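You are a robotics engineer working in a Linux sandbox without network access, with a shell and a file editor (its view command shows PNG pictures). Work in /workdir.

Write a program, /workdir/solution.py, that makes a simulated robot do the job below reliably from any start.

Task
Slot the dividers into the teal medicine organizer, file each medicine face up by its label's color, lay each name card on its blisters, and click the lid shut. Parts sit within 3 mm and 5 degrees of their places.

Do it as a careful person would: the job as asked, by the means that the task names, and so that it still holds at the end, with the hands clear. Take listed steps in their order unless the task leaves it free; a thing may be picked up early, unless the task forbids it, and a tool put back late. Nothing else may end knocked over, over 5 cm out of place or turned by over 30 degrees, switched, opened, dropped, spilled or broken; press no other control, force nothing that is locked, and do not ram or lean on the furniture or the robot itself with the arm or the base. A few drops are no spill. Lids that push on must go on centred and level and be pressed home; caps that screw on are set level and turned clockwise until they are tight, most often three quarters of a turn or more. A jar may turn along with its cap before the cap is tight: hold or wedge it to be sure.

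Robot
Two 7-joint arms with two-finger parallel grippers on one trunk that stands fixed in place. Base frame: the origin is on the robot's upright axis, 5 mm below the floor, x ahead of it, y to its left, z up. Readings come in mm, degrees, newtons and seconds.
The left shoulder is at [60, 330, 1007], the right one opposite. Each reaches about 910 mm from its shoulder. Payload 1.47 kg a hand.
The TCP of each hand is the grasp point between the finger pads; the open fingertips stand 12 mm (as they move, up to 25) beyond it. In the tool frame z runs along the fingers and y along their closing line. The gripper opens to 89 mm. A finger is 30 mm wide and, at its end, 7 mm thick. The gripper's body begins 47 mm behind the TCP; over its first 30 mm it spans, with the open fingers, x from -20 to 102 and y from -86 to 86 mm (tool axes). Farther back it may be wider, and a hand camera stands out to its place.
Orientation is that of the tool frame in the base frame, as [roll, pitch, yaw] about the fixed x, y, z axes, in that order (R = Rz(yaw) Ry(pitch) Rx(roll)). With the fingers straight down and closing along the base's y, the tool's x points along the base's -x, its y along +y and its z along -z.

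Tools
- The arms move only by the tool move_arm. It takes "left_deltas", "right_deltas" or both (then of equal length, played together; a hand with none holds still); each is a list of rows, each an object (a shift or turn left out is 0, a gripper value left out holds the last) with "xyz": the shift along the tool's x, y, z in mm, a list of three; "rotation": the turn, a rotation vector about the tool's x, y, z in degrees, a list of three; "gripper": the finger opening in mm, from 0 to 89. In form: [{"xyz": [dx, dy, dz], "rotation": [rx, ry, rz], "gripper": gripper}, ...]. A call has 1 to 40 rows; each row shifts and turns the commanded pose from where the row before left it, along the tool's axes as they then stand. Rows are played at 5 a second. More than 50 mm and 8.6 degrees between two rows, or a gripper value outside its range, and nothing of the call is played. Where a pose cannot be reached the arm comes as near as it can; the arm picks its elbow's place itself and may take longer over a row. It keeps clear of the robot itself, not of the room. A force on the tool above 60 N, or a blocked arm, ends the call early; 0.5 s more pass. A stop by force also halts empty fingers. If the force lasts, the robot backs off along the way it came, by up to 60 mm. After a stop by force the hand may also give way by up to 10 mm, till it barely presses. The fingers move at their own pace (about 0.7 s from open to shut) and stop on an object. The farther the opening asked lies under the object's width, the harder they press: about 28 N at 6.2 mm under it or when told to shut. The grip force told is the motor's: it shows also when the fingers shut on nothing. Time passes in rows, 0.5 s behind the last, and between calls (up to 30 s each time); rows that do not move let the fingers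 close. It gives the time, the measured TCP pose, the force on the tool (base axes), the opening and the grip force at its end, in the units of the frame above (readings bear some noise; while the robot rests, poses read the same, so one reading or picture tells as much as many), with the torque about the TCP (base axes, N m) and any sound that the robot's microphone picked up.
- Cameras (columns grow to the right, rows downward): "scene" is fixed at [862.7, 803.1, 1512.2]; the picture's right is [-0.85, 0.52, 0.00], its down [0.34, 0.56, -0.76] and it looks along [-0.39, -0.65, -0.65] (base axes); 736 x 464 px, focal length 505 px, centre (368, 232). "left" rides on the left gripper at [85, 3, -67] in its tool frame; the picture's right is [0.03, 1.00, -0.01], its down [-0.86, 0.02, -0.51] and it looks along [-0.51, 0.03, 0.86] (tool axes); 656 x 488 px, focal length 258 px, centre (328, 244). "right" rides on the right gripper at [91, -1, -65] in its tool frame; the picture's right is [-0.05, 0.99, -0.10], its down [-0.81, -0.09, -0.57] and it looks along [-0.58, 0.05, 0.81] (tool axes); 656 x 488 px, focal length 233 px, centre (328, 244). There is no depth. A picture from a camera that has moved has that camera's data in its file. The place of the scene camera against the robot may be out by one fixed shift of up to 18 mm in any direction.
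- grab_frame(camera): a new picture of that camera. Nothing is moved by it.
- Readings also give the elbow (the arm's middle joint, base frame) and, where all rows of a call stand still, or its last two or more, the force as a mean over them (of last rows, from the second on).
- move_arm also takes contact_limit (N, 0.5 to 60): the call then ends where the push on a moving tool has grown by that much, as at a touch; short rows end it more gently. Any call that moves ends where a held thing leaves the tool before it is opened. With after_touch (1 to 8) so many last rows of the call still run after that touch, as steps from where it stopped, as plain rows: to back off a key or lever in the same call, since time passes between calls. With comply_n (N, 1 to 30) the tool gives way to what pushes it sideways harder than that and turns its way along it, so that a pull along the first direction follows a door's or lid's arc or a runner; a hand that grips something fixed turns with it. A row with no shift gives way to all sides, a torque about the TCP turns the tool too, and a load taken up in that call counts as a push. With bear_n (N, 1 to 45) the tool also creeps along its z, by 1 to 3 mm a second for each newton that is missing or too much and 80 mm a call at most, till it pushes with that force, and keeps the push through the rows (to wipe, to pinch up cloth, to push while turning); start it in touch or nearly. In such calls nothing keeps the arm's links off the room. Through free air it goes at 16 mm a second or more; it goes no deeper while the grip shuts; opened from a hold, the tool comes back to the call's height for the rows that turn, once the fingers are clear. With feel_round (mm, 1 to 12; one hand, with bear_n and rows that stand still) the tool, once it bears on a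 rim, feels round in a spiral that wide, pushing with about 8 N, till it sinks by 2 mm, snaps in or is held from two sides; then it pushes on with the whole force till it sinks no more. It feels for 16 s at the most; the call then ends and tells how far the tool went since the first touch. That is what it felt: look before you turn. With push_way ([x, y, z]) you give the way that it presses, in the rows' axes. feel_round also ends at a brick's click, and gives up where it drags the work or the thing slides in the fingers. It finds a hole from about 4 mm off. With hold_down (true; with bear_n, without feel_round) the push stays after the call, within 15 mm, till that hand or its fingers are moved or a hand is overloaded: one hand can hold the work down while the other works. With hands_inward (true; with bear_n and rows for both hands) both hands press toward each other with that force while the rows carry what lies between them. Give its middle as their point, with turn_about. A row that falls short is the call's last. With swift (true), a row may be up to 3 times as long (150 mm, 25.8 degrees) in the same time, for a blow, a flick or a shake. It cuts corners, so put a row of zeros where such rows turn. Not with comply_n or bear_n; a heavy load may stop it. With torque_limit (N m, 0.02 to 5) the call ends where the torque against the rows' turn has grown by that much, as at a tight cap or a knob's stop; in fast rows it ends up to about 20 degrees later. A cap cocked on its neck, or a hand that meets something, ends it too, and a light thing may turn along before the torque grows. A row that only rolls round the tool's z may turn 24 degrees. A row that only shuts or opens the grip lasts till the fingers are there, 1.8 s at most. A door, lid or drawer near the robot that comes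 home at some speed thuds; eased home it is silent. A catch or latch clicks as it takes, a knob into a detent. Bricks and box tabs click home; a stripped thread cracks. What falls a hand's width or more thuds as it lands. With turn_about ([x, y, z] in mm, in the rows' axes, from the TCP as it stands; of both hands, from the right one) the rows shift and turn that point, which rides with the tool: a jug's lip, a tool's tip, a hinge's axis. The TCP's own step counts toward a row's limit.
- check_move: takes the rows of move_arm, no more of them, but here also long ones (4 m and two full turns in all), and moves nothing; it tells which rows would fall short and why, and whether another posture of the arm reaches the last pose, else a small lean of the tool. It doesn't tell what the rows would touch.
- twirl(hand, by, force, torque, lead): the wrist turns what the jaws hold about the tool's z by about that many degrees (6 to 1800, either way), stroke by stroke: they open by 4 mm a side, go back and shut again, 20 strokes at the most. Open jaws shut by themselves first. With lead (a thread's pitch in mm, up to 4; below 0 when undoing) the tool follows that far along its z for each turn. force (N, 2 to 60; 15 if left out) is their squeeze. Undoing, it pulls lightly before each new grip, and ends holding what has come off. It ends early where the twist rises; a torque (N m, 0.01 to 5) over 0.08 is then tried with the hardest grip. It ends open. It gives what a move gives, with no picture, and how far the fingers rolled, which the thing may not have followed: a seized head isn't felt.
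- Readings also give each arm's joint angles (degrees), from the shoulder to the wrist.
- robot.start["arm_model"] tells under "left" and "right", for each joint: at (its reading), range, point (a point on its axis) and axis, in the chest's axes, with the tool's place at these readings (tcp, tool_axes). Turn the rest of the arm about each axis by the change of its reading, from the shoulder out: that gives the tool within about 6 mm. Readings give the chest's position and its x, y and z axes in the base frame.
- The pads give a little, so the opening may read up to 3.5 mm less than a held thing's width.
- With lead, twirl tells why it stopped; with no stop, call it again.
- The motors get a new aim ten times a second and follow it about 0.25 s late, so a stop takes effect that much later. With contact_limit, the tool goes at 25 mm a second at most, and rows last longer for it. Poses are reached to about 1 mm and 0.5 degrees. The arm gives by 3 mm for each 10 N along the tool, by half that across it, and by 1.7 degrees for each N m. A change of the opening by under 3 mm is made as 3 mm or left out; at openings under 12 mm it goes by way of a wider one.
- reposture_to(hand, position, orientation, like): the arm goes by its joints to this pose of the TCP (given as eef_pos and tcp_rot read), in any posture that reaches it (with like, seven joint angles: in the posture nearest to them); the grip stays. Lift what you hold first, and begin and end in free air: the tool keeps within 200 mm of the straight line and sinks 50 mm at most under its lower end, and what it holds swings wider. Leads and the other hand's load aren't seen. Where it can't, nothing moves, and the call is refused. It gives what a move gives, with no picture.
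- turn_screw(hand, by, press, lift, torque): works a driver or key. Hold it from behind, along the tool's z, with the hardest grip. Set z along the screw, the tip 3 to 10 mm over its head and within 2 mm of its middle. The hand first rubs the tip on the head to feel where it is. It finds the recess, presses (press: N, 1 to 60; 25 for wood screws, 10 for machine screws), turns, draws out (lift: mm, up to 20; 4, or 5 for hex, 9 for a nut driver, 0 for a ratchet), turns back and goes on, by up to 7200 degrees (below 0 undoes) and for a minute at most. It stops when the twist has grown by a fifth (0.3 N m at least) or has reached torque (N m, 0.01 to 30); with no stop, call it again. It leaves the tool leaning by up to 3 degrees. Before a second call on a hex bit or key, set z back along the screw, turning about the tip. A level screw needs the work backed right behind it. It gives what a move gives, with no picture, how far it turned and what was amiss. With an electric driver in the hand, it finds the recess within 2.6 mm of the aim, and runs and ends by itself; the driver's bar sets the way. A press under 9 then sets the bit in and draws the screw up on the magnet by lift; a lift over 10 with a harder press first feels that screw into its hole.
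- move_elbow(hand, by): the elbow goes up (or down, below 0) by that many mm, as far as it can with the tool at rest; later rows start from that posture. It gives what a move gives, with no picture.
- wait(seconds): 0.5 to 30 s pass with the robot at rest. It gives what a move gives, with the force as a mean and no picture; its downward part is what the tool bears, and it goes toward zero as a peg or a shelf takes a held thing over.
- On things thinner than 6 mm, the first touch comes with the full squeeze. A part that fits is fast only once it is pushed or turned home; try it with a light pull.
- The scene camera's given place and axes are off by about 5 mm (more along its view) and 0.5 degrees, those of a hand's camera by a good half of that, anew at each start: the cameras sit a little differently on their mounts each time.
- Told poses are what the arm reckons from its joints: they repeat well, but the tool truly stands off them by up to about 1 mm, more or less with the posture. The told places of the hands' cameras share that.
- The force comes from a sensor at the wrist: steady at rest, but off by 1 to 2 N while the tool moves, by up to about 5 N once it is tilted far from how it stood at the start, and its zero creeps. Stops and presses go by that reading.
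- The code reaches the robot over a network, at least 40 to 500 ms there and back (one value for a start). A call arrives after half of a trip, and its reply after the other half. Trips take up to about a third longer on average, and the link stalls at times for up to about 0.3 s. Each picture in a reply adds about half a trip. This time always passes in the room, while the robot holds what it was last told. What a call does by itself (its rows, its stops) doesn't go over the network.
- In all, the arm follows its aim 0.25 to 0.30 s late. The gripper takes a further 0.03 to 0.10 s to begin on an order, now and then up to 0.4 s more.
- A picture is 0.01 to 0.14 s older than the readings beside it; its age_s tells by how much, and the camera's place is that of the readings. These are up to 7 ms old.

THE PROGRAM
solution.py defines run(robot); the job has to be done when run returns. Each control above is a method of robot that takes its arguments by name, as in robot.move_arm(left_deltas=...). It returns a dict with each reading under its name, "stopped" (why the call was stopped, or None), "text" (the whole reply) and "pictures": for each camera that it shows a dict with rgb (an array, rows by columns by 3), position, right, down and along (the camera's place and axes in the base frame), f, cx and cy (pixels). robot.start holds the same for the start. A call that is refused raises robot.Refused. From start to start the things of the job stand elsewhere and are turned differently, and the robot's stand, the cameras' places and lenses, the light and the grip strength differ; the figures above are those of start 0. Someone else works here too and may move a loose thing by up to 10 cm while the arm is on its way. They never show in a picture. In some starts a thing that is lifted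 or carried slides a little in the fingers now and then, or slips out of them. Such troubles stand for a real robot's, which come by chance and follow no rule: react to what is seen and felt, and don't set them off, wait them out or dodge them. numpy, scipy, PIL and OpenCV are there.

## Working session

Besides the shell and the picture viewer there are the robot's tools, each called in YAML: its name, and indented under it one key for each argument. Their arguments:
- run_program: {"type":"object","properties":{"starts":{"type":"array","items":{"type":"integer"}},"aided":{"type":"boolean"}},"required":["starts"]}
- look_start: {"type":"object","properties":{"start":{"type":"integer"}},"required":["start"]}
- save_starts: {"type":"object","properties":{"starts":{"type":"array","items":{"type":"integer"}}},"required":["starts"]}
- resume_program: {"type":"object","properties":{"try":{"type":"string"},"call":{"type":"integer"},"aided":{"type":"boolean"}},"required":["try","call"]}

Start 0 reads:
time_s: 0.0
left_eef_pos: [417.8, 370.5, 1074.8]
left_tcp_rot: [-179.9, 0.1, 180.0]
left_force: [0.0, 0.0, 0.0]
left_wrist_torque: [0.0, 0.0, 0.0]
left_opening: 88.8
left_gripper_force: 0.0
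left_joint angles: [-42.3, -26.9, 27.8, 121.5, 12.4, 82.8, 161.4]
left_elbow: [9.0, 251.0, 1289.0]
right_eef_pos: [385.1, -70.8, 1148.2]
right_tcp_rot: [-179.9, 0.0, -180.0]
right_force: [0.0, 0.0, 0.0]
right_wrist_torque: [0.0, 0.0, 0.0]
right_opening: 88.8
right_gripper_force: 0.1
right_joint angles: [39.3, -10.1, -0.6, 97.9, -0.2, 92.2, -141.3]
right_elbow: [60.9, -329.8, 1305.1]
chest position: [0.2, -0.1, 1007.0]
chest axes: [[1.0, 0.0, 0.0], [0.0, 1.0, 0.0], [0.0, 0.0, 1.0]]
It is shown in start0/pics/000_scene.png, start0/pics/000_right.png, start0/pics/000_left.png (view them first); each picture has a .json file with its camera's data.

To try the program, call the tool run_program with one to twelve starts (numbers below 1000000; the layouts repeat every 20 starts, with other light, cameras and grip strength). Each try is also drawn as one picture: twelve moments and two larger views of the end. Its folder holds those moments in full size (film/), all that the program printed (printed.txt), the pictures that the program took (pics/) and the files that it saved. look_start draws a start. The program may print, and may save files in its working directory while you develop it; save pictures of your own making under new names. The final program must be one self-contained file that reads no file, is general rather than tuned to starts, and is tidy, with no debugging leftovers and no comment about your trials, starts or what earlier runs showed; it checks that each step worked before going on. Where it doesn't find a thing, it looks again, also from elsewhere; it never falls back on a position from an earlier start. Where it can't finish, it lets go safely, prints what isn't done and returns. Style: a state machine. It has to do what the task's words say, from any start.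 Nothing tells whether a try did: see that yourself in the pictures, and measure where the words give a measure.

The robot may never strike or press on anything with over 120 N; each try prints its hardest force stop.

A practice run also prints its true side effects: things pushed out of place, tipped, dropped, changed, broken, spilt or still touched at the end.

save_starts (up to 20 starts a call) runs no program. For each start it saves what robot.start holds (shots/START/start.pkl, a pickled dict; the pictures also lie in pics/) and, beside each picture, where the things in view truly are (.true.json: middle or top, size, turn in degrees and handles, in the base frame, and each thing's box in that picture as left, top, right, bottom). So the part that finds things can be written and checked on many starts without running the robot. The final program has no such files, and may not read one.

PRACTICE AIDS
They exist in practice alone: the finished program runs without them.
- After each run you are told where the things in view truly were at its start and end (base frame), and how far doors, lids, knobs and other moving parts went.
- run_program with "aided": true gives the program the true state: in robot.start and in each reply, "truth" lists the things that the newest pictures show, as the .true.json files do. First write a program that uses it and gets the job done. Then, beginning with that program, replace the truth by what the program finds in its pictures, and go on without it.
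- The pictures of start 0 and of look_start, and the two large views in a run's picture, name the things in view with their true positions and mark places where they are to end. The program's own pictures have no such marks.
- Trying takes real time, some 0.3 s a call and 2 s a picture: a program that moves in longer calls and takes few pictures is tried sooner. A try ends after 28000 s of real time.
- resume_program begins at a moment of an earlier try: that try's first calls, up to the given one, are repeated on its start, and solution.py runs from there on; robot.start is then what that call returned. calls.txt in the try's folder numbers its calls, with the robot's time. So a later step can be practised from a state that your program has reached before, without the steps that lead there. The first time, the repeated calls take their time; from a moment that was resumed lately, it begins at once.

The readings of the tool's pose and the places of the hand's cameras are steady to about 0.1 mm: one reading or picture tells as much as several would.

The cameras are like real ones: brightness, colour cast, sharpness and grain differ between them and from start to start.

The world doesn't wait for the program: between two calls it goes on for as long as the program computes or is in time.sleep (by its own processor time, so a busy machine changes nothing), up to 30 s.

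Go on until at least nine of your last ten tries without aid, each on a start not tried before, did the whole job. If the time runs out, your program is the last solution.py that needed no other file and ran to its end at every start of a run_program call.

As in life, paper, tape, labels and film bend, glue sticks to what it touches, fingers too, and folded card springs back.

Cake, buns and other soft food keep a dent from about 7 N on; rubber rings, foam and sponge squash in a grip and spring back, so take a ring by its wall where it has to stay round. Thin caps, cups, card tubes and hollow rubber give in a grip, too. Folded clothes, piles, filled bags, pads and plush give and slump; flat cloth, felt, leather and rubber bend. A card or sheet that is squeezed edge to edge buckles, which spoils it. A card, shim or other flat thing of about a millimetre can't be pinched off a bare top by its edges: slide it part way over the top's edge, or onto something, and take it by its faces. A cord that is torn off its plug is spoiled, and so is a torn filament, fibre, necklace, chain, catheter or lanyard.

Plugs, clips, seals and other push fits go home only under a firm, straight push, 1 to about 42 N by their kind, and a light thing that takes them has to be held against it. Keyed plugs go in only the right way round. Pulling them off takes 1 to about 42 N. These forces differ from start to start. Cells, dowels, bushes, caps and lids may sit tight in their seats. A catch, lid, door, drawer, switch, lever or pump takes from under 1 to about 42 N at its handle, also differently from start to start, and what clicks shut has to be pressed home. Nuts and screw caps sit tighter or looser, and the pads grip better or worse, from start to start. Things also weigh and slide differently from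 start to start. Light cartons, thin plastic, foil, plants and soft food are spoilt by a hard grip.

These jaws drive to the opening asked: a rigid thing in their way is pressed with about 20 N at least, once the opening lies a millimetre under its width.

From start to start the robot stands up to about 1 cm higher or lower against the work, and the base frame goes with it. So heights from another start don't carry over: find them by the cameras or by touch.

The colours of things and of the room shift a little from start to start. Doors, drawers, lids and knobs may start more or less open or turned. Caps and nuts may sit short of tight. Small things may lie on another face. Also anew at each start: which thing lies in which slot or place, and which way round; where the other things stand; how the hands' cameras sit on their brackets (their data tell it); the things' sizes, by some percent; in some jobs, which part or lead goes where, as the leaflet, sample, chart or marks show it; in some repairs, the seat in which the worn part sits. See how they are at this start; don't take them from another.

```bash
cd /workdir && ls -laR . | head -50 && for f in start0/pics/*.json; do echo $f; cat $f; echo; done; nproc; free -g; python3 -V
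```

```text
.:
total 16
drwxr-xr-x  4 agent agent 4096 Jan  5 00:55 .
drwxr-xr-x 22 root  root  4096 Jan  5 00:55 ..
drwxr-xr-x  2 agent agent 4096 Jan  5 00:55 pics
drwxr-xr-x  3 agent agent 4096 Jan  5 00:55 start0

./pics:
total 8
drwxr-xr-x 2 agent agent 4096 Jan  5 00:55 .
drwxr-xr-x 4 agent agent 4096 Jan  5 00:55 ..

./start0:
total 12
drwxr-xr-x 3 agent agent 4096 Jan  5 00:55 .
drwxr-xr-x 4 agent agent 4096 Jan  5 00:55 ..
drwxr-xr-x 2 agent agent 4096 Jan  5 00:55 pics

./start0/pics:
total 1560
drwxr-xr-x 2 agent agent   4096 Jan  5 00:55 .
drwxr-xr-x 3 agent agent   4096 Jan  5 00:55 ..
-rw-r--r-- 1 agent agent    196 Jan  1  1970 000_left.json
-rw-r--r-- 1 agent agent 495775 Jan  1  1970 000_left.png
-rw-r--r-- 1 agent agent    195 Jan  1  1970 000_right.json
-rw-r--r-- 1 agent agent 537716 Jan  1  1970 000_right.png
-rw-r--r-- 1 agent agent    194 Jan  1  1970 000_scene.json
-rw-r--r-- 1 agent agent 532815 Jan  1  1970 000_scene.png
start0/pics/000_left.json
{"position": [332.7, 373.6, 1142.1], "right": [-0.0342, 0.9994, 0.0071], "down": [0.8555, 0.0256, 0.5172], "along": [0.5167, 0.0237, -0.8558], "f": 258.1, "cx": 328.0, "cy": 244.0, "age_s": 0.046}
start0/pics/000_right.json
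{"position": [292.9, -72.2, 1212.5], "right": [0.0479, 0.9945, 0.0931], "down": [0.8123, -0.0931, 0.5757], "along": [0.5812, 0.048, -0.8124], "f": 232.7, "cx": 328.0, "cy": 244.0, "age_s": 0.043}
start0/pics/000_scene.json
{"position": [862.7, 803.1, 1512.2], "right": [-0.8545, 0.5195, 0.0], "down": [0.3387, 0.557, -0.7583], "along": [-0.394, -0.6479, -0.6519], "f": 504.8, "cx": 368.0, "cy": 232.0, "age_s": 0.032}
2
               total        used        free      shared  buff/cache   available
Mem:               3           0           3           0           0           3
Swap:              0           0           0
Python 3.13.15
```

View /workdir/start0/pics/000_scene.png

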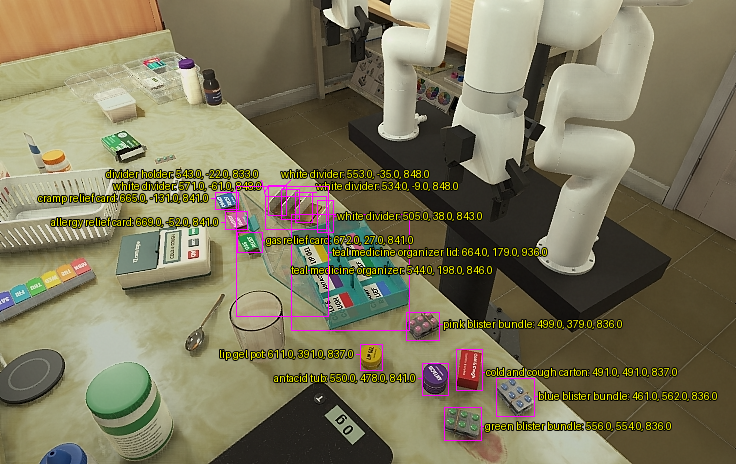

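View /workdir/start0/pics/000_right.png

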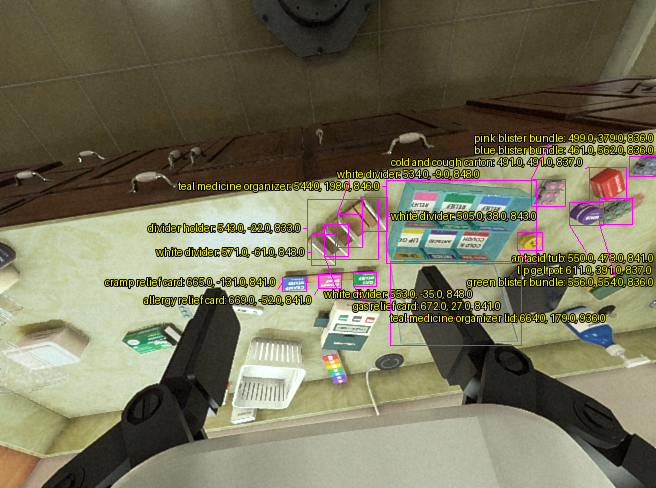

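View /workdir/start0/pics/000_left.png

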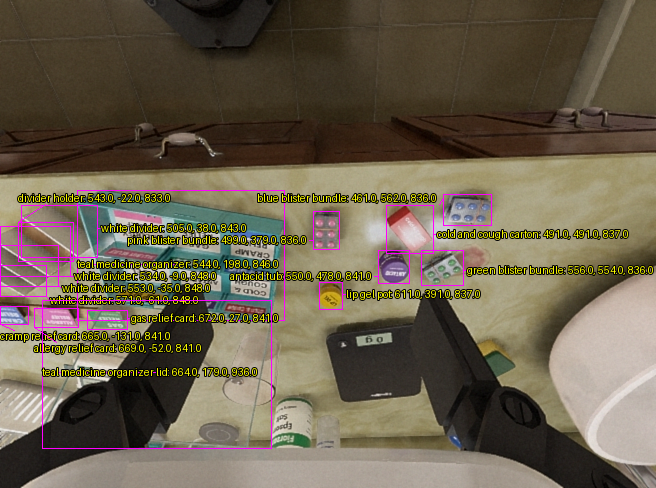

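save_starts:
  starts: [0,1,2,3,4,5,6,7,8,9,10,11,12,13,14,15,16,17,18,19]

```text
shots/0: start.pkl, pics/000_scene.true.json, pics/000_right.true.json, pics/000_left.true.json
shots/1: start.pkl, pics/000_scene.true.json, pics/000_right.true.json, pics/000_left.true.json
shots/2: start.pkl, pics/000_scene.true.json, pics/000_right.true.json, pics/000_left.true.json
shots/3: start.pkl, pics/000_scene.true.json, pics/000_right.true.json, pics/000_left.true.json
shots/4: start.pkl, pics/000_scene.true.json, pics/000_right.true.json, pics/000_left.true.json
shots/5: start.pkl, pics/000_scene.true.json, pics/000_right.true.json, pics/000_left.true.json
shots/6: start.pkl, pics/000_scene.true.json, pics/000_right.true.json, pics/000_left.true.json
shots/7: start.pkl, pics/000_scene.true.json, pics/000_right.true.json, pics/000_left.true.json
shots/8: start.pkl, pics/000_scene.true.json, pics/000_right.true.json, pics/000_left.true.json
shots/9: start.pkl, pics/000_scene.true.json, pics/000_right.true.json, pics/000_left.true.json
shots/10: start.pkl, pics/000_scene.true.json, pics/000_right.true.json, pics/000_left.true.json
shots/11: start.pkl, pics/000_scene.true.json, pics/000_right.true.json, pics/000_left.true.json
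shots/12: start.pkl, pics/000_scene.true.json, pics/000_right.true.json, pics/000_left.true.json
shots/13: start.pkl, pics/000_scene.true.json, pics/000_right.true.json, pics/000_left.true.json
shots/14: start.pkl, pics/000_scene.true.json, pics/000_right.true.json, pics/000_left.true.json
shots/15: start.pkl, pics/000_scene.true.json, pics/000_right.true.json, pics/000_left.true.json
shots/16: start.pkl, pics/000_scene.true.json, pics/000_right.true.json, pics/000_left.true.json
shots/17: start.pkl, pics/000_scene.true.json, pics/000_right.true.json, pics/000_left.true.json
shots/18: start.pkl, pics/000_scene.true.json, pics/000_right.true.json, pics/000_left.true.json
shots/19: start.pkl, pics/000_scene.true.json, pics/000_right.true.json, pics/000_left.true.json
```

```bash
cd /workdir && ls -la shots/0 shots/0/pics && cat shots/0/pics/000_scene.true.json && python3 -c "
import pickle
d=pickle.load(open('shots/0/start.pkl','rb'))
for k,v in d.items():
    if k=='pictures':
        for c,p in v.items(): print(c,{a:(b if a!='rgb' else b.shape) for a,b in p.items()})
    else: print(k,repr(v))
"; pip list 2>/dev/null
```

```text
shots/0:
total 2896
drwxr-xr-x  3 agent agent    4096 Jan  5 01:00 .
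drwxr-xr-x 22 agent agent    4096 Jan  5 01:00 ..
drwxr-xr-x  2 agent agent    4096 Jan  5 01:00 pics
-rw-r--r--  1 agent agent 2949898 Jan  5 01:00 start.pkl

shots/0/pics:
total 1564
drwxr-xr-x 2 agent agent   4096 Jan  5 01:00 .
drwxr-xr-x 3 agent agent   4096 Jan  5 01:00 ..
-rw-r--r-- 1 agent agent    196 Jan  1  1970 000_left.json
-rw-r--r-- 1 agent agent 499297 Jan  1  1970 000_left.png
-rw-r--r-- 1 agent agent   2883 Jan  1  1970 000_left.true.json
-rw-r--r-- 1 agent agent    195 Jan  1  1970 000_right.json
-rw-r--r-- 1 agent agent 541624 Jan  1  1970 000_right.png
-rw-r--r-- 1 agent agent   2904 Jan  1  1970 000_right.true.json
-rw-r--r-- 1 agent agent    194 Jan  1  1970 000_scene.json
-rw-r--r-- 1 agent agent 520868 Jan  1  1970 000_scene.png
-rw-r--r-- 1 agent agent   2904 Jan  1  1970 000_scene.true.json
{"time_s": 0.0, "things": [{"name": "teal medicine organizer", "centre": [544.0, 198.0, 846.0], "size": [230.0, 151.0, 42.0], "yaw": -99.0, "tilt": 0, "foot_top_z": [825.0, 867.0], "box": [291, 214, 409, 330]}, {"name": "white divider", "centre": [505.0, 38.0, 843.0], "size": [2.0, 69.0, 36.0], "yaw": 126.0, "tilt": 0, "foot_top_z": [825.0, 861.0], "box": [317, 200, 333, 232]}, {"name": "white divider", "centre": [534.0, -9.0, 848.0], "size": [2.0, 69.0, 36.0], "yaw": 126.0, "tilt": 0, "foot_top_z": [830.0, 866.0], "box": [295, 192, 312, 222]}, {"name": "white divider", "centre": [553.0, -35.0, 848.0], "size": [2.0, 69.0, 36.0], "yaw": 126.0, "tilt": 0, "foot_top_z": [830.0, 866.0], "box": [281, 189, 299, 219]}, {"name": "white divider", "centre": [571.0, -61.0, 848.0], "size": [2.0, 69.0, 36.0], "yaw": 126.0, "tilt": 0, "foot_top_z": [830.0, 866.0], "box": [268, 185, 286, 215]}, {"name": "cold and cough carton", "centre": [491.0, 491.0, 837.0], "size": [54.0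, 32.0, 24.0], "yaw": 44.0, "tilt": 0, "foot_top_z": [825.0, 849.0], "box": [456, 349, 482, 390]}, {"name": "antacid tub", "centre": [550.0, 478.0, 841.0], "size": [38.0, 38.0, 32.0], "yaw": -92.0, "tilt": 0, "foot_top_z": [825.0, 857.0], "box": [422, 363, 448, 395]}, {"name": "lip gel pot", "centre": [611.0, 391.0, 837.0], "size": [35.0, 35.0, 24.0], "yaw": -134.0, "tilt": 0, "foot_top_z": [825.0, 849.0], "box": [360, 344, 382, 370]}, {"name": "blue blister bundle", "centre": [461.0, 562.0, 836.0], "size": [48.0, 32.0, 21.0], "yaw": 87.0, "tilt": 0, "foot_top_z": [825.0, 846.0], "box": [496, 378, 534, 416]}, {"name": "cramp relief card", "centre": [665.0, -131.0, 841.0], "size": [50.0, 38.0, 2.0], "yaw": -92.0, "tilt": 0, "foot_top_z": [840.0, 841.0], "box": [215, 192, 238, 209]}, {"name": "green blister bundle", "centre": [556.0, 554.0, 836.0], "size": [48.0, 32.0, 21.0], "yaw": -50.0, "tilt": 0, "foot_top_z": [825.0, 846.0], "box": [444, 407, 481, 440]}, {"name": "gas relief card", "centre": [672.0, 27.0, 841.0], "size": [50.0, 38.0, 2.0], "yaw": -92.0, "tilt": 0, "foot_top_z": [840.0, 841.0], "box": [237, 232, 262, 252]}, {"name": "pink blister bundle", "centre": [499.0, 379.0, 836.0], "size": [48.0, 32.0, 21.0], "yaw": 179.0, "tilt": 0, "foot_top_z": [825.0, 846.0], "box": [406, 312, 439, 340]}, {"name": "allergy relief card", "centre": [669.0, -52.0, 841.0], "size": [50.0, 38.0, 2.0], "yaw": -92.0, "tilt": 0, "foot_top_z": [840.0, 841.0], "box": [225, 211, 247, 229]}, {"name": "teal medicine organizer lid", "centre": [664.0, 179.0, 936.0], "handles": [[706.0, 173.0, 1005.0]], "moves": "turns", "axis": [0.16, 0.99, 0.0], "pivot": [621.0, 186.0, 868.0], "now": 122.0, "shut_open": [0.0, 122.0], "box": [236, 186, 328, 316]}, {"name": "divider holder", "centre": [543.0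, -22.0, 833.0], "size": [128.0, 60.0, 15.0], "yaw": -54.0, "tilt": 0, "foot_top_z": [825.0, 840.0], "box": [265, 196, 326, 229]}]}stopped None
text 'time_s: 0.0\nleft_eef_pos: [417.8, 370.5, 1074.8]\nleft_tcp_rot: [-179.9, 0.1, 180.0]\nleft_force: [0.0, 0.0, 0.0]\nleft_wrist_torque: [0.0, 0.0, 0.0]\nleft_opening: 88.8\nleft_gripper_force: 0.0\nleft_joint angles: [-42.3, -26.9, 27.8, 121.5, 12.4, 82.8, 161.4]\nleft_elbow: [9.0, 251.0, 1289.0]\nright_eef_pos: [385.1, -70.8, 1148.2]\nright_tcp_rot: [-179.9, 0.0, -180.0]\nright_force: [0.0, 0.0, 0.0]\nright_wrist_torque: [0.0, 0.0, 0.0]\nright_opening: 88.8\nright_gripper_force: 0.1\nright_joint angles: [39.3, -10.1, -0.6, 97.9, -0.2, 92.2, -141.3]\nright_elbow: [60.9, -329.8, 1305.1]\nchest position: [0.2, -0.1, 1007.0]\nchest axes: [[1.0, 0.0, 0.0], [0.0, 1.0, 0.0], [0.0, 0.0, 1.0]]'
time_s 0.0
left_eef_pos [417.8, 370.5, 1074.8]
left_tcp_rot [-179.9, 0.1, 180.0]
left_force [0.0, 0.0, 0.0]
left_wrist_torque [0.0, 0.0, 0.0]
left_opening 88.8
left_gripper_force 0.0
left_joint angles [-42.3, -26.9, 27.8, 121.5, 12.4, 82.8, 161.4]
left_elbow [9.0, 251.0, 1289.0]
right_eef_pos [385.1, -70.8, 1148.2]
right_tcp_rot [-179.9, 0.0, -180.0]
right_force [0.0, 0.0, 0.0]
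right_wrist_torque [0.0, 0.0, 0.0]
right_opening 88.8
right_gripper_force 0.1
right_joint angles [39.3, -10.1, -0.6, 97.9, -0.2, 92.2, -141.3]
right_elbow [60.9, -329.8, 1305.1]
chest position [0.2, -0.1, 1007.0]
chest axes [[1.0, 0.0, 0.0], [0.0, 1.0, 0.0], [0.0, 0.0, 1.0]]
scene {'position': array([ 862.7,  803.1, 1512.2]), 'right': array([-0.8545,  0.5195,  0.    ]), 'down': array([ 0.3387,  0.557 , -0.7583]), 'along': array([-0.394 , -0.6479, -0.6519]), 'f': 504.8, 'cx': 368.0, 'cy': 232.0, 'age_s': 0.032, 'rgb': (464, 736, 3)}
right {'position': array([ 292.9,  -72.2, 1212.5]), 'right': array([0.0479, 0.9945, 0.0931]), 'down': array([ 0.8123, -0.0931,  0.5757]), 'along': array([ 0.5812,  0.048 , -0.8124]), 'f': 232.7, 'cx': 328.0, 'cy': 244.0, 'age_s': 0.043, 'rgb': (488, 656, 3)}
left {'position': array([ 332.7,  373.6, 1142.1]), 'right': array([-0.0342,  0.9994,  0.0071]), 'down': array([0.8555, 0.0256, 0.5172]), 'along': array([ 0.5167,  0.0237, -0.8558]), 'f': 258.1, 'cx': 328.0, 'cy': 244.0, 'age_s': 0.046, 'rgb': (488, 656, 3)}
arm_model {'left': {'at': [-42.26, -26.86, 27.82, 121.47, 12.35, 82.77, 161.39], 'range': [[-175.0, 175.0], [-116.0, 118.0], [-175.0, 175.0], [-3.0, 181.0], [-175.0, 175.0], [-95.0, 178.0], [-175.0, 175.0]], 'point': [[60.0, 330.0, 0.0], [60.0, 330.0, 0.0], [-38.0, 241.0, 261.4], [9.2, 250.7, 282.4], [345.4, 346.5, 314.7], [345.4, 346.5, 314.7], [417.6, 370.7, 217.8]], 'axis': [[0.0, 0.0, -1.0], [-0.6725, 0.7401, 0.0], [0.3344, 0.3038, -0.8921], [-0.2866, 0.9346, 0.2108], [-0.9403, -0.3166, 0.125], [-0.3192, 0.9477, -0.0015], [-0.0013, 0.0011, 1.0]], 'slides': [False, False, False, False, False, False, False], 'tcp': [417.8, 370.5, 68.0], 'tool_axes': [[-1.0, -0.0002, -0.0013], [-0.0002, 1.0, -0.0011], [0.0013, -0.0011, -1.0]]}, 'right':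 {'at': [39.31, -10.05, -0.59, 97.89, -0.17, 92.17, -141.26], 'range': [[-175.0, 175.0], [-116.0, 118.0], [-175.0, 175.0], [-3.0, 181.0], [-175.0, 175.0], [-95.0, 178.0], [-175.0, 175.0]], 'point': [[60.0, -330.0, 0.0], [60.0, -330.0, 0.0], [20.4, -362.4, 288.5], [60.8, -330.1, 297.7], [325.6, -117.9, 388.0], [325.6, -117.9, 388.0], [384.9, -70.5, 291.0]], 'axis': [[0.0, 0.0, 1.0], [-0.6335, 0.7738, 0.0], [-0.1351, -0.1106, 0.9846], [-0.6256, 0.7801, 0.0018], [0.7796, 0.6251, 0.0378], [-0.6256, 0.7802, -0.0011], [0.0006, -0.001, -1.0]], 'slides': [False, False, False, False, False, False, False], 'tcp': [385.0, -70.6, 141.2], 'tool_axes': [[-1.0, 0.0003, -0.0006], [0.0003, 1.0, -0.001], [0.0006, -0.001, -1.0]]}}
```

```bash
cd /workdir && mkdir -p dev tmp && cat > dev/summ.py <<'E'
import json,pickle,sys
for s in range(20):
    d=pickle.load(open(f'shots/{s}/start.pkl','rb'))
    T={}
    L=[]
    for c in ['scene','left','right']:
        for t in json.load(open(f'shots/{s}/pics/000_{c}.true.json'))['things']:
            k=(t['name'],tuple(t['centre']))
            if k not in T: T[k]=t; t['cams']=''
            T[k]['cams']+=c[0]
    print('==',s,d['left_eef_pos'],d['left_tcp_rot'],d['right_eef_pos'],d['right_tcp_rot'],'scene',d['pictures']['scene']['position'],[d['pictures'][c]['f'] for c in ['scene','left','right']])
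    for k,t in T.items():
        if 'size' in t: print('  ',t['name'][:22].ljust(22),[int(x) for x in t['centre']],[int(x) for x in t['size']],t['yaw'],t['tilt'],t['foot_top_z'],t['cams'])
        else: print('  ',{a:b for a,b in t.items() if a not in('box','name')})
E
python3 dev/summ.py | head -130; python3 -c "
import numpy,scipy,cv2,PIL;print(numpy.__version__,scipy.__version__,cv2.__version__,PIL.__version__)
import matplotlib"
```

```text
== 0 [417.8, 370.5, 1074.8] [-179.9, 0.1, 180.0] [385.1, -70.8, 1148.2] [-179.9, 0.0, -180.0] scene [ 862.7  803.1 1512.2] [504.8, 258.1, 232.7]
   teal medicine organize [544, 198, 846] [230, 151, 42] -99.0 0 [825.0, 867.0] slr
   white divider          [505, 38, 843] [2, 69, 36] 126.0 0 [825.0, 861.0] slr
   white divider          [534, -9, 848] [2, 69, 36] 126.0 0 [830.0, 866.0] slr
   white divider          [553, -35, 848] [2, 69, 36] 126.0 0 [830.0, 866.0] slr
   white divider          [571, -61, 848] [2, 69, 36] 126.0 0 [830.0, 866.0] slr
   cold and cough carton  [491, 491, 837] [54, 32, 24] 44.0 0 [825.0, 849.0] slr
   antacid tub            [550, 478, 841] [38, 38, 32] -92.0 0 [825.0, 857.0] slr
   lip gel pot            [611, 391, 837] [35, 35, 24] -134.0 0 [825.0, 849.0] slr
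   blue blister bundle    [461, 562, 836] [48, 32, 21] 87.0 0 [825.0, 846.0] slr
   cramp relief card      [665, -131, 841] [50, 38, 2] -92.0 0 [840.0, 841.0] slr
   green blister bundle   [556, 554, 836] [48, 32, 21] -50.0 0 [825.0, 846.0] slr
   gas relief card        [672, 27, 841] [50, 38, 2] -92.0 0 [840.0, 841.0] slr
   pink blister bundle    [499, 379, 836] [48, 32, 21] 179.0 0 [825.0, 846.0] slr
   allergy relief card    [669, -52, 841] [50, 38, 2] -92.0 0 [840.0, 841.0] slr
   {'centre': [664.0, 179.0, 936.0], 'handles': [[706.0, 173.0, 1005.0]], 'moves': 'turns', 'axis': [0.16, 0.99, 0.0], 'pivot': [621.0, 186.0, 868.0], 'now': 122.0, 'shut_open': [0.0, 122.0], 'cams': 'slr'}
   divider holder         [543, -22, 833] [128, 60, 15] -54.0 0 [825.0, 840.0] slr
== 1 [443.7, 298.0, 1120.7] [-180.0, 0.0, 180.0] [376.9, -104.6, 1174.4] [179.9, -0.1, -180.0] scene [ 894.1 -443.4 1537.7] [509.6, 226.5, 258.8]
   teal medicine organize [537, 139, 850] [230, 151, 42] -90.0 0 [829.0, 871.0] slr
   white divider          [496, -84, 852] [2, 69, 36] 93.0 0 [834.0, 870.0] slr
   white divider          [497, -116, 852] [2, 69, 36] 93.0 0 [834.0, 870.0] slr
   white divider          [499, -148, 852] [2, 69, 36] 93.0 0 [834.0, 870.0] slr
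   white divider          [501, -180, 852] [2, 69, 36] 93.0 0 [834.0, 870.0] slr
   cold and cough carton  [600, 419, 841] [54, 32, 24] 138.0 0 [829.0, 853.0] slr
   antacid tub            [446, 296, 845] [38, 38, 32] -154.0 0 [829.0, 861.0] slr
   lip gel pot            [495, 454, 841] [35, 35, 24] 22.0 0 [829.0, 853.0] slr
   blue blister bundle    [546, 498, 839] [48, 32, 21] -180.0 0 [829.0, 850.0] slr
   cramp relief card      [615, -231, 844] [50, 38, 2] -102.0 0 [843.0, 844.0] slr
   green blister bundle   [436, 406, 839] [48, 32, 21] -87.0 0 [829.0, 850.0] slr
   gas relief card        [650, -62, 844] [50, 38, 2] -102.0 0 [843.0, 844.0] slr
   pink blister bundle    [590, 348, 839] [48, 32, 21] -177.0 0 [829.0, 850.0] slr
   allergy relief card    [633, -146, 844] [50, 38, 2] -102.0 0 [843.0, 844.0] slr
   {'centre': [658.0, 140.0, 940.0], 'handles': [[701.0, 140.0, 1009.0]], 'moves': 'turns', 'axis': [0.0, 1.0, 0.0], 'pivot': [614.0, 139.0, 872.0], 'now': 122.0, 'shut_open': [0.0, 122.0], 'cams': 'slr'}
   divider holder         [498, -132, 836] [128, 60, 15] -87.0 0 [829.0, 844.0] slr
== 2 [392.0, 245.6, 1072.4] [-180.0, 0.0, -180.0] [496.4, -88.7, 1105.4] [-180.0, 0.0, -180.0] scene [ 870.  -118.3 1705.5] [582.9, 243.0, 244.8]
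   teal medicine organize [475, 122, 842] [230, 151, 42] -83.0 0 [821.0, 863.0] slr
   white divider          [462, -45, 844] [2, 69, 36] 89.0 0 [826.0, 862.0] slr
   white divider          [461, -77, 844] [2, 69, 36] 89.0 0 [826.0, 862.0] slr
   white divider          [461, -109, 844] [2, 69, 36] 89.0 0 [826.0, 862.0] slr
   white divider          [464, -163, 839] [2, 69, 36] 93.0 0 [821.0, 857.0] slr
   cold and cough carton  [594, 310, 833] [54, 32, 24] -50.0 0 [821.0, 845.0] slr
   antacid tub            [524, 379, 837] [38, 38, 32] -127.0 0 [821.0, 853.0] slr
   lip gel pot            [431, 325, 833] [35, 35, 24] -109.0 0 [821.0, 845.0] slr
   blue blister bundle    [449, 452, 831] [48, 32, 21] -35.0 0 [821.0, 842.0] slr
   cramp relief card      [601, -146, 835] [50, 38, 2] -90.0 0 [834.0, 836.0] slr
   green blister bundle   [654, 490, 831] [48, 32, 21] 179.0 0 [821.0, 842.0] slr
   gas relief card        [601, 13, 835] [50, 38, 2] -90.0 0 [834.0, 836.0] slr
   pink blister bundle    [509, 286, 831] [48, 32, 21] 46.0 0 [821.0, 842.0] slr
   allergy relief card    [601, -66, 835] [50, 38, 2] -90.0 0 [834.0, 836.0] slr
   {'centre': [595.0, 137.0, 932.0], 'handles': [[637.0, 142.0, 1001.0]], 'moves': 'turns', 'axis': [-0.12, 0.99, 0.0], 'pivot': [551.0, 132.0, 864.0], 'now': 122.0, 'shut_open': [0.0, 122.0], 'cams': 'slr'}
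   divider holder         [461, -93, 828] [128, 60, 15] -91.0 0 [821.0, 836.0] slr
== 3 [372.8, 274.5, 1125.6] [180.0, 0.0, -180.0] [390.9, -26.8, 1062.8] [-179.8, 0.1, -179.9] scene [ 567.1 -577.  1520.4] [484.5, 207.2, 238.6]
   teal medicine organize [493, 166, 837] [230, 151, 42] -80.0 0 [816.0, 858.0] slr
   white divider          [440, -35, 839] [2, 69, 36] 88.0 0 [821.0, 857.0] slr
   white divider          [439, -67, 839] [2, 69, 36] 88.0 0 [821.0, 857.0] slr
   white divider          [437, -99, 839] [2, 69, 36] 88.0 0 [821.0, 857.0] slr
   white divider          [436, -130, 839] [2, 69, 36] 88.0 0 [821.0, 857.0] slr
   cold and cough carton  [569, 515, 828] [54, 32, 24] -24.0 0 [816.0, 840.0] slr
   antacid tub            [399, 364, 832] [38, 38, 32] 107.0 0 [816.0, 848.0] slr
   lip gel pot            [486, 353, 828] [35, 35, 24] 97.0 0 [816.0, 840.0] slr
   blue blister bundle    [354, 464, 827] [48, 32, 21] 91.0 0 [816.0, 837.0] slr
   cramp relief card      [605, -210, 831] [50, 38, 2] -62.0 0 [830.0, 832.0] slr
   green blister bundle   [413, 502, 827] [48, 32, 21] 74.0 0 [816.0, 837.0] slr
   gas relief card        [524, -59, 831] [50, 38, 2] -62.0 0 [830.0, 832.0] slr
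   pink blister bundle    [443, 419, 827] [48, 32, 21] 22.0 0 [816.0, 837.0] slr
   allergy relief card    [564, -134, 831] [50, 38, 2] -62.0 0 [830.0, 832.0] slr
   divider holder         [438, -83, 824] [128, 60, 15] -92.0 0 [816.0, 831.0] slr
   card rest              [564, -134, 823] [219, 25, 14] -62.0 0 [816.0, 830.0] slr
== 4 [327.2, 214.8, 1150.1] [180.0, 0.1, 179.8] [377.7, -104.1, 1098.2] [180.0, 0.0, -180.0] scene [ 854.4  108.5 1706.3] [616.7, 233.9, 221.3]
   teal medicine organize [419, 71, 847] [230, 151, 42] -91.0 0 [826.0, 868.0] slr
   white divider          [368, -128, 844] [2, 69, 36] 93.0 0 [826.0, 862.0] slr
   white divider          [353, -179, 849] [2, 69, 36] 96.0 0 [831.0, 867.0] slr
   white divider          [356, -211, 849] [2, 69, 36] 96.0 0 [831.0, 867.0] slr
   white divider          [359, -243, 849] [2, 69, 36] 96.0 0 [831.0, 867.0] slr
   cold and cough carton  [566, 210, 838] [54, 32, 24] -94.0 0 [826.0, 850.0] slr
   antacid tub            [505, 416, 842] [38, 38, 32] 99.0 0 [826.0, 858.0] slr
   lip gel pot            [382, 253, 838] [35, 35, 24] -84.0 0 [826.0, 851.0] slr
   blue blister bundle    [437, 320, 837] [48, 32, 21] 35.0 0 [826.0, 847.0] slr
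   cramp relief card      [446, -271, 841] [50, 38, 2] -101.0 0 [841.0, 842.0] slr
   green blister bundle   [533, 302, 837] [48, 32, 21] -11.0 0 [826.0, 847.0] slr
   gas relief card        [478, -104, 841] [50, 38, 2] -101.0 0 [841.0, 842.0] slr
   pink blister bundle    [442, 237, 837] [48, 32, 21] -144.0 0 [826.0, 847.0] slr
   allergy relief card    [462, -188, 841] [50, 38, 2] -101.0 0 [841.0, 842.0] slr
   divider holder         [354, -195, 834] [128, 60, 15] -84.0 0 [826.0, 841.0] slr
   {'centre': [539.0, 69.0, 938.0], 'handles': [[582.0, 68.0, 1007.0]], 'moves': 'turns', 'axis': [0.02, 1.0, 0.0], 'pivot': [496.0, 70.0, 869.0], 'now': 122.0, 'shut_open': [0.0, 122.0], 'cams': 'slr'}
== 5 [461.5, 398.0, 1149.1] [-180.0, 0.0, 180.0] [389.3, -48.8, 1118.9] [-179.8, 0.0, 179.9] scene [ 960.7 -682.6 1683.9] [637.4, 207.3, 218.3]
   teal medicine organize [508, 175, 842] [230, 151, 42] -82.0 0 [821.0, 863.0] slr
   white divider          [478, -54, 844] [2, 69, 36] 94.0 0 [826.0, 862.0] slr
   white divider          [480, -86, 844] [2, 69, 36] 94.0 0 [826.0, 862.0] slr
   white divider          [482, -118, 844] [2, 69, 36] 94.0 0 [826.0, 862.0] slr
   white divider          [484, -149, 844] [2, 69, 36] 94.0 0 [826.0, 862.0] slr
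   cold and cough carton  [438, 459, 833] [54, 32, 24] -49.0 0 [821.0, 845.0] slr
   antacid tub            [533, 367, 837] [38, 38, 32] 176.0 0 [821.0, 853.0] slr
   lip gel pot            [372, 505, 833] [35, 35, 24] -2.0 0 [821.0, 845.0] slr
   blue blister bundle    [403, 330, 832] [48, 32, 21] -157.0 0 [821.0, 842.0] slr
   cramp relief card      [624, -126, 837] [50, 38, 2] -95.0 0 [836.0, 838.0] slr
   green blister bundle   [378, 404, 832] [48, 32, 21] -145.0 0 [821.0, 842.0] slr
   gas relief card        [638, 28, 837] [50, 38, 2] -95.0 0 [836.0, 838.0] slr
   pink blister bundle    [561, 585, 832] [48, 32, 21] 152.0 0 [821.0, 842.0] slr
   allergy relief card    [631, -49, 837] [50, 38, 2] -95.0 0 [836.0, 838.0] slr
   divider holder         [481, -102, 829] [128, 60, 15] -86.0 0 [821.0, 836.0] slr
   {'centre': [627.0, 192.0, 933.0], 'handles': [[669.0, 198.0, 1002.0]], 'moves': 'turns', 'axis': [-0.14, 0.99, 0.0], 'pivot': [584.0, 186.0, 864.0], 'now': 122.0, 'shut_open': [0.0, 122.0], 'cams': 'slr'}
== 6 [365.2, 142.8, 1100.3] [-180.0, 0.0, -180.0] [369.9, -128.3, 1162.4] [180.0, 0.0, -180.0] scene [ 633.6 -664.7 1508.9] [502.1, 238.9, 221.8]
   teal medicine organize [554, 30, 843] [230, 151, 42] -100.0 0 [822.0, 864.0] slr
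   white divider          [487, -170, 845] [2, 69, 36] 88.0 0 [827.0, 863.0] slr
   white divider          [486, -202, 845] [2, 69, 36] 88.0 0 [827.0, 863.0] slr
   white divider          [485, -234, 845] [2, 69, 36] 88.0 0 [827.0, 863.0] slr
   white divider          [484, -266, 845] [2, 69, 36] 88.0 0 [827.0, 863.0] slr
   cold and cough carton  [572, 197, 834] [54, 32, 24] 70.0 0 [822.0, 846.0] slr
   antacid tub            [713, 251, 838] [38, 38, 32] 80.0 0 [822.0, 854.0] slr
   lip gel pot            [650, 194, 834] [35, 35, 24] 10.0 0 [822.0, 846.0] slr
   blue blister bundle    [529, 330, 833] [48, 32, 21] -127.0 0 [822.0, 843.0] slr
   cramp relief card      [574, -330, 838] [50, 38, 2] -103.0 0 [837.0, 838.0] slr
   green blister bundle   [633, 415, 833] [48, 32, 21] -158.0 0 [822.0, 843.0] slr
   gas relief card        [608, -181, 838] [50, 38, 2] -103.0 0 [837.0, 838.0] slr
   pink blister bundle    [648, 275, 833] [48, 32, 21] -34.0 0 [822.0, 843.0] slr
   allergy relief card    [591, -256, 838] [50, 38, 2] -103.0 0 [837.0, 838.0] slr
   divider holder         [486, -218, 830] [128, 60, 15] -92.0 0 [822.0, 837.0] slr
   {'centre': [673.0, 9.0, 933.0], 'handles': [[715.0, 2.0, 1002.0]], 'moves': 'turns', 'axis': [0.17, 0.99, 0.0], 'pivot': [630.0, 17.0, 865.0], 'now': 122.0, 'shut_open': [0.0, 122.0], 'cams': 'slr'}
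== 7 [390.3, 32.3, 1069.2] [-179.9, 0.1, 180.0] [385.5, -339.4, 1091.1] [179.9, 0.1, 180.0] scene [ 710.8 -734.1 1455.6] [511.0, 212.0, 260.9]
   teal medicine organize [371, -79, 840] [230, 151, 42] -99.0 0 [819.0, 861.0] slr
   white divider          [308, -257, 837] [2, 69, 36] 99.0 0 [819.0, 855.0] slr
   white divider          [331, -307, 842] [2, 69, 36] 98.0 0 [824.0, 860.0] slr
   white divider          [335, -338, 842] [2, 69, 36] 98.0 0 [824.0, 860.0] slr
   white divider          [340, -370, 842] [2, 69, 36] 98.0 0 [824.0, 860.0] slr
   cold and cough carton  [470, 172, 831] [54, 32, 24] 124.0 0 [819.0, 843.0] slr
   antacid tub            [522, 263, 835] [38, 38, 32] 34.0 0 [819.0, 851.0] slr
   lip gel pot            [463, 70, 831] [35, 35, 24] -166.0 0 [819.0, 844.0] slr
   blue blister bundle    [395, 158, 830] [48, 32, 21] 138.0 0 [819.0, 840.0] slr
   cramp relief card      [438, -450, 835] [50, 38, 2] -99.0 0 [834.0, 836.0] slr
2.3.5 1.16.1 4.12.0 12.3.0Traceback (most recent call last):
  File "/workdir/dev/summ.py", line 13, in <module>
    if 'size' in t: print('  ',t['name'][:22].ljust(22),[int(x) for x in t['centre']],[int(x) for x in t['size']],t['yaw'],t['tilt'],t['foot_top_z'],t['cams'])
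                    ~~~~~^^^^^^^^^^^^^^^^^^^^^^^^^^^^^^^^^^^^^^^^^^^^^^^^^^^^^^^^^^^^^^^^^^^^^^^^^^^^^^^^^^^^^^^^^^^^^^^^^^^^^^^^^^^^^^^^^^^^^^^^^^^^^^^^^^^^^^
BrokenPipeError: [Errno 32] Broken pipe
Traceback (most recent call last):
  File "<string>", line 3, in <module>
    import matplotlib
ModuleNotFoundError: No module named 'matplotlib'
```

```bash
cd /workdir && python3 -c "
from PIL import Image
im=Image.open('shots/0/pics/000_scene.png').crop((200,170,550,450)).resize((1400,1120),Image.LANCZOS);im.save('tmp/a.png')
im=Image.open('shots/0/pics/000_left.png').crop((0,170,330,460)).resize((1320,1160),Image.LANCZOS);im.save('tmp/b.png')
"
```

```text
(no output)
```

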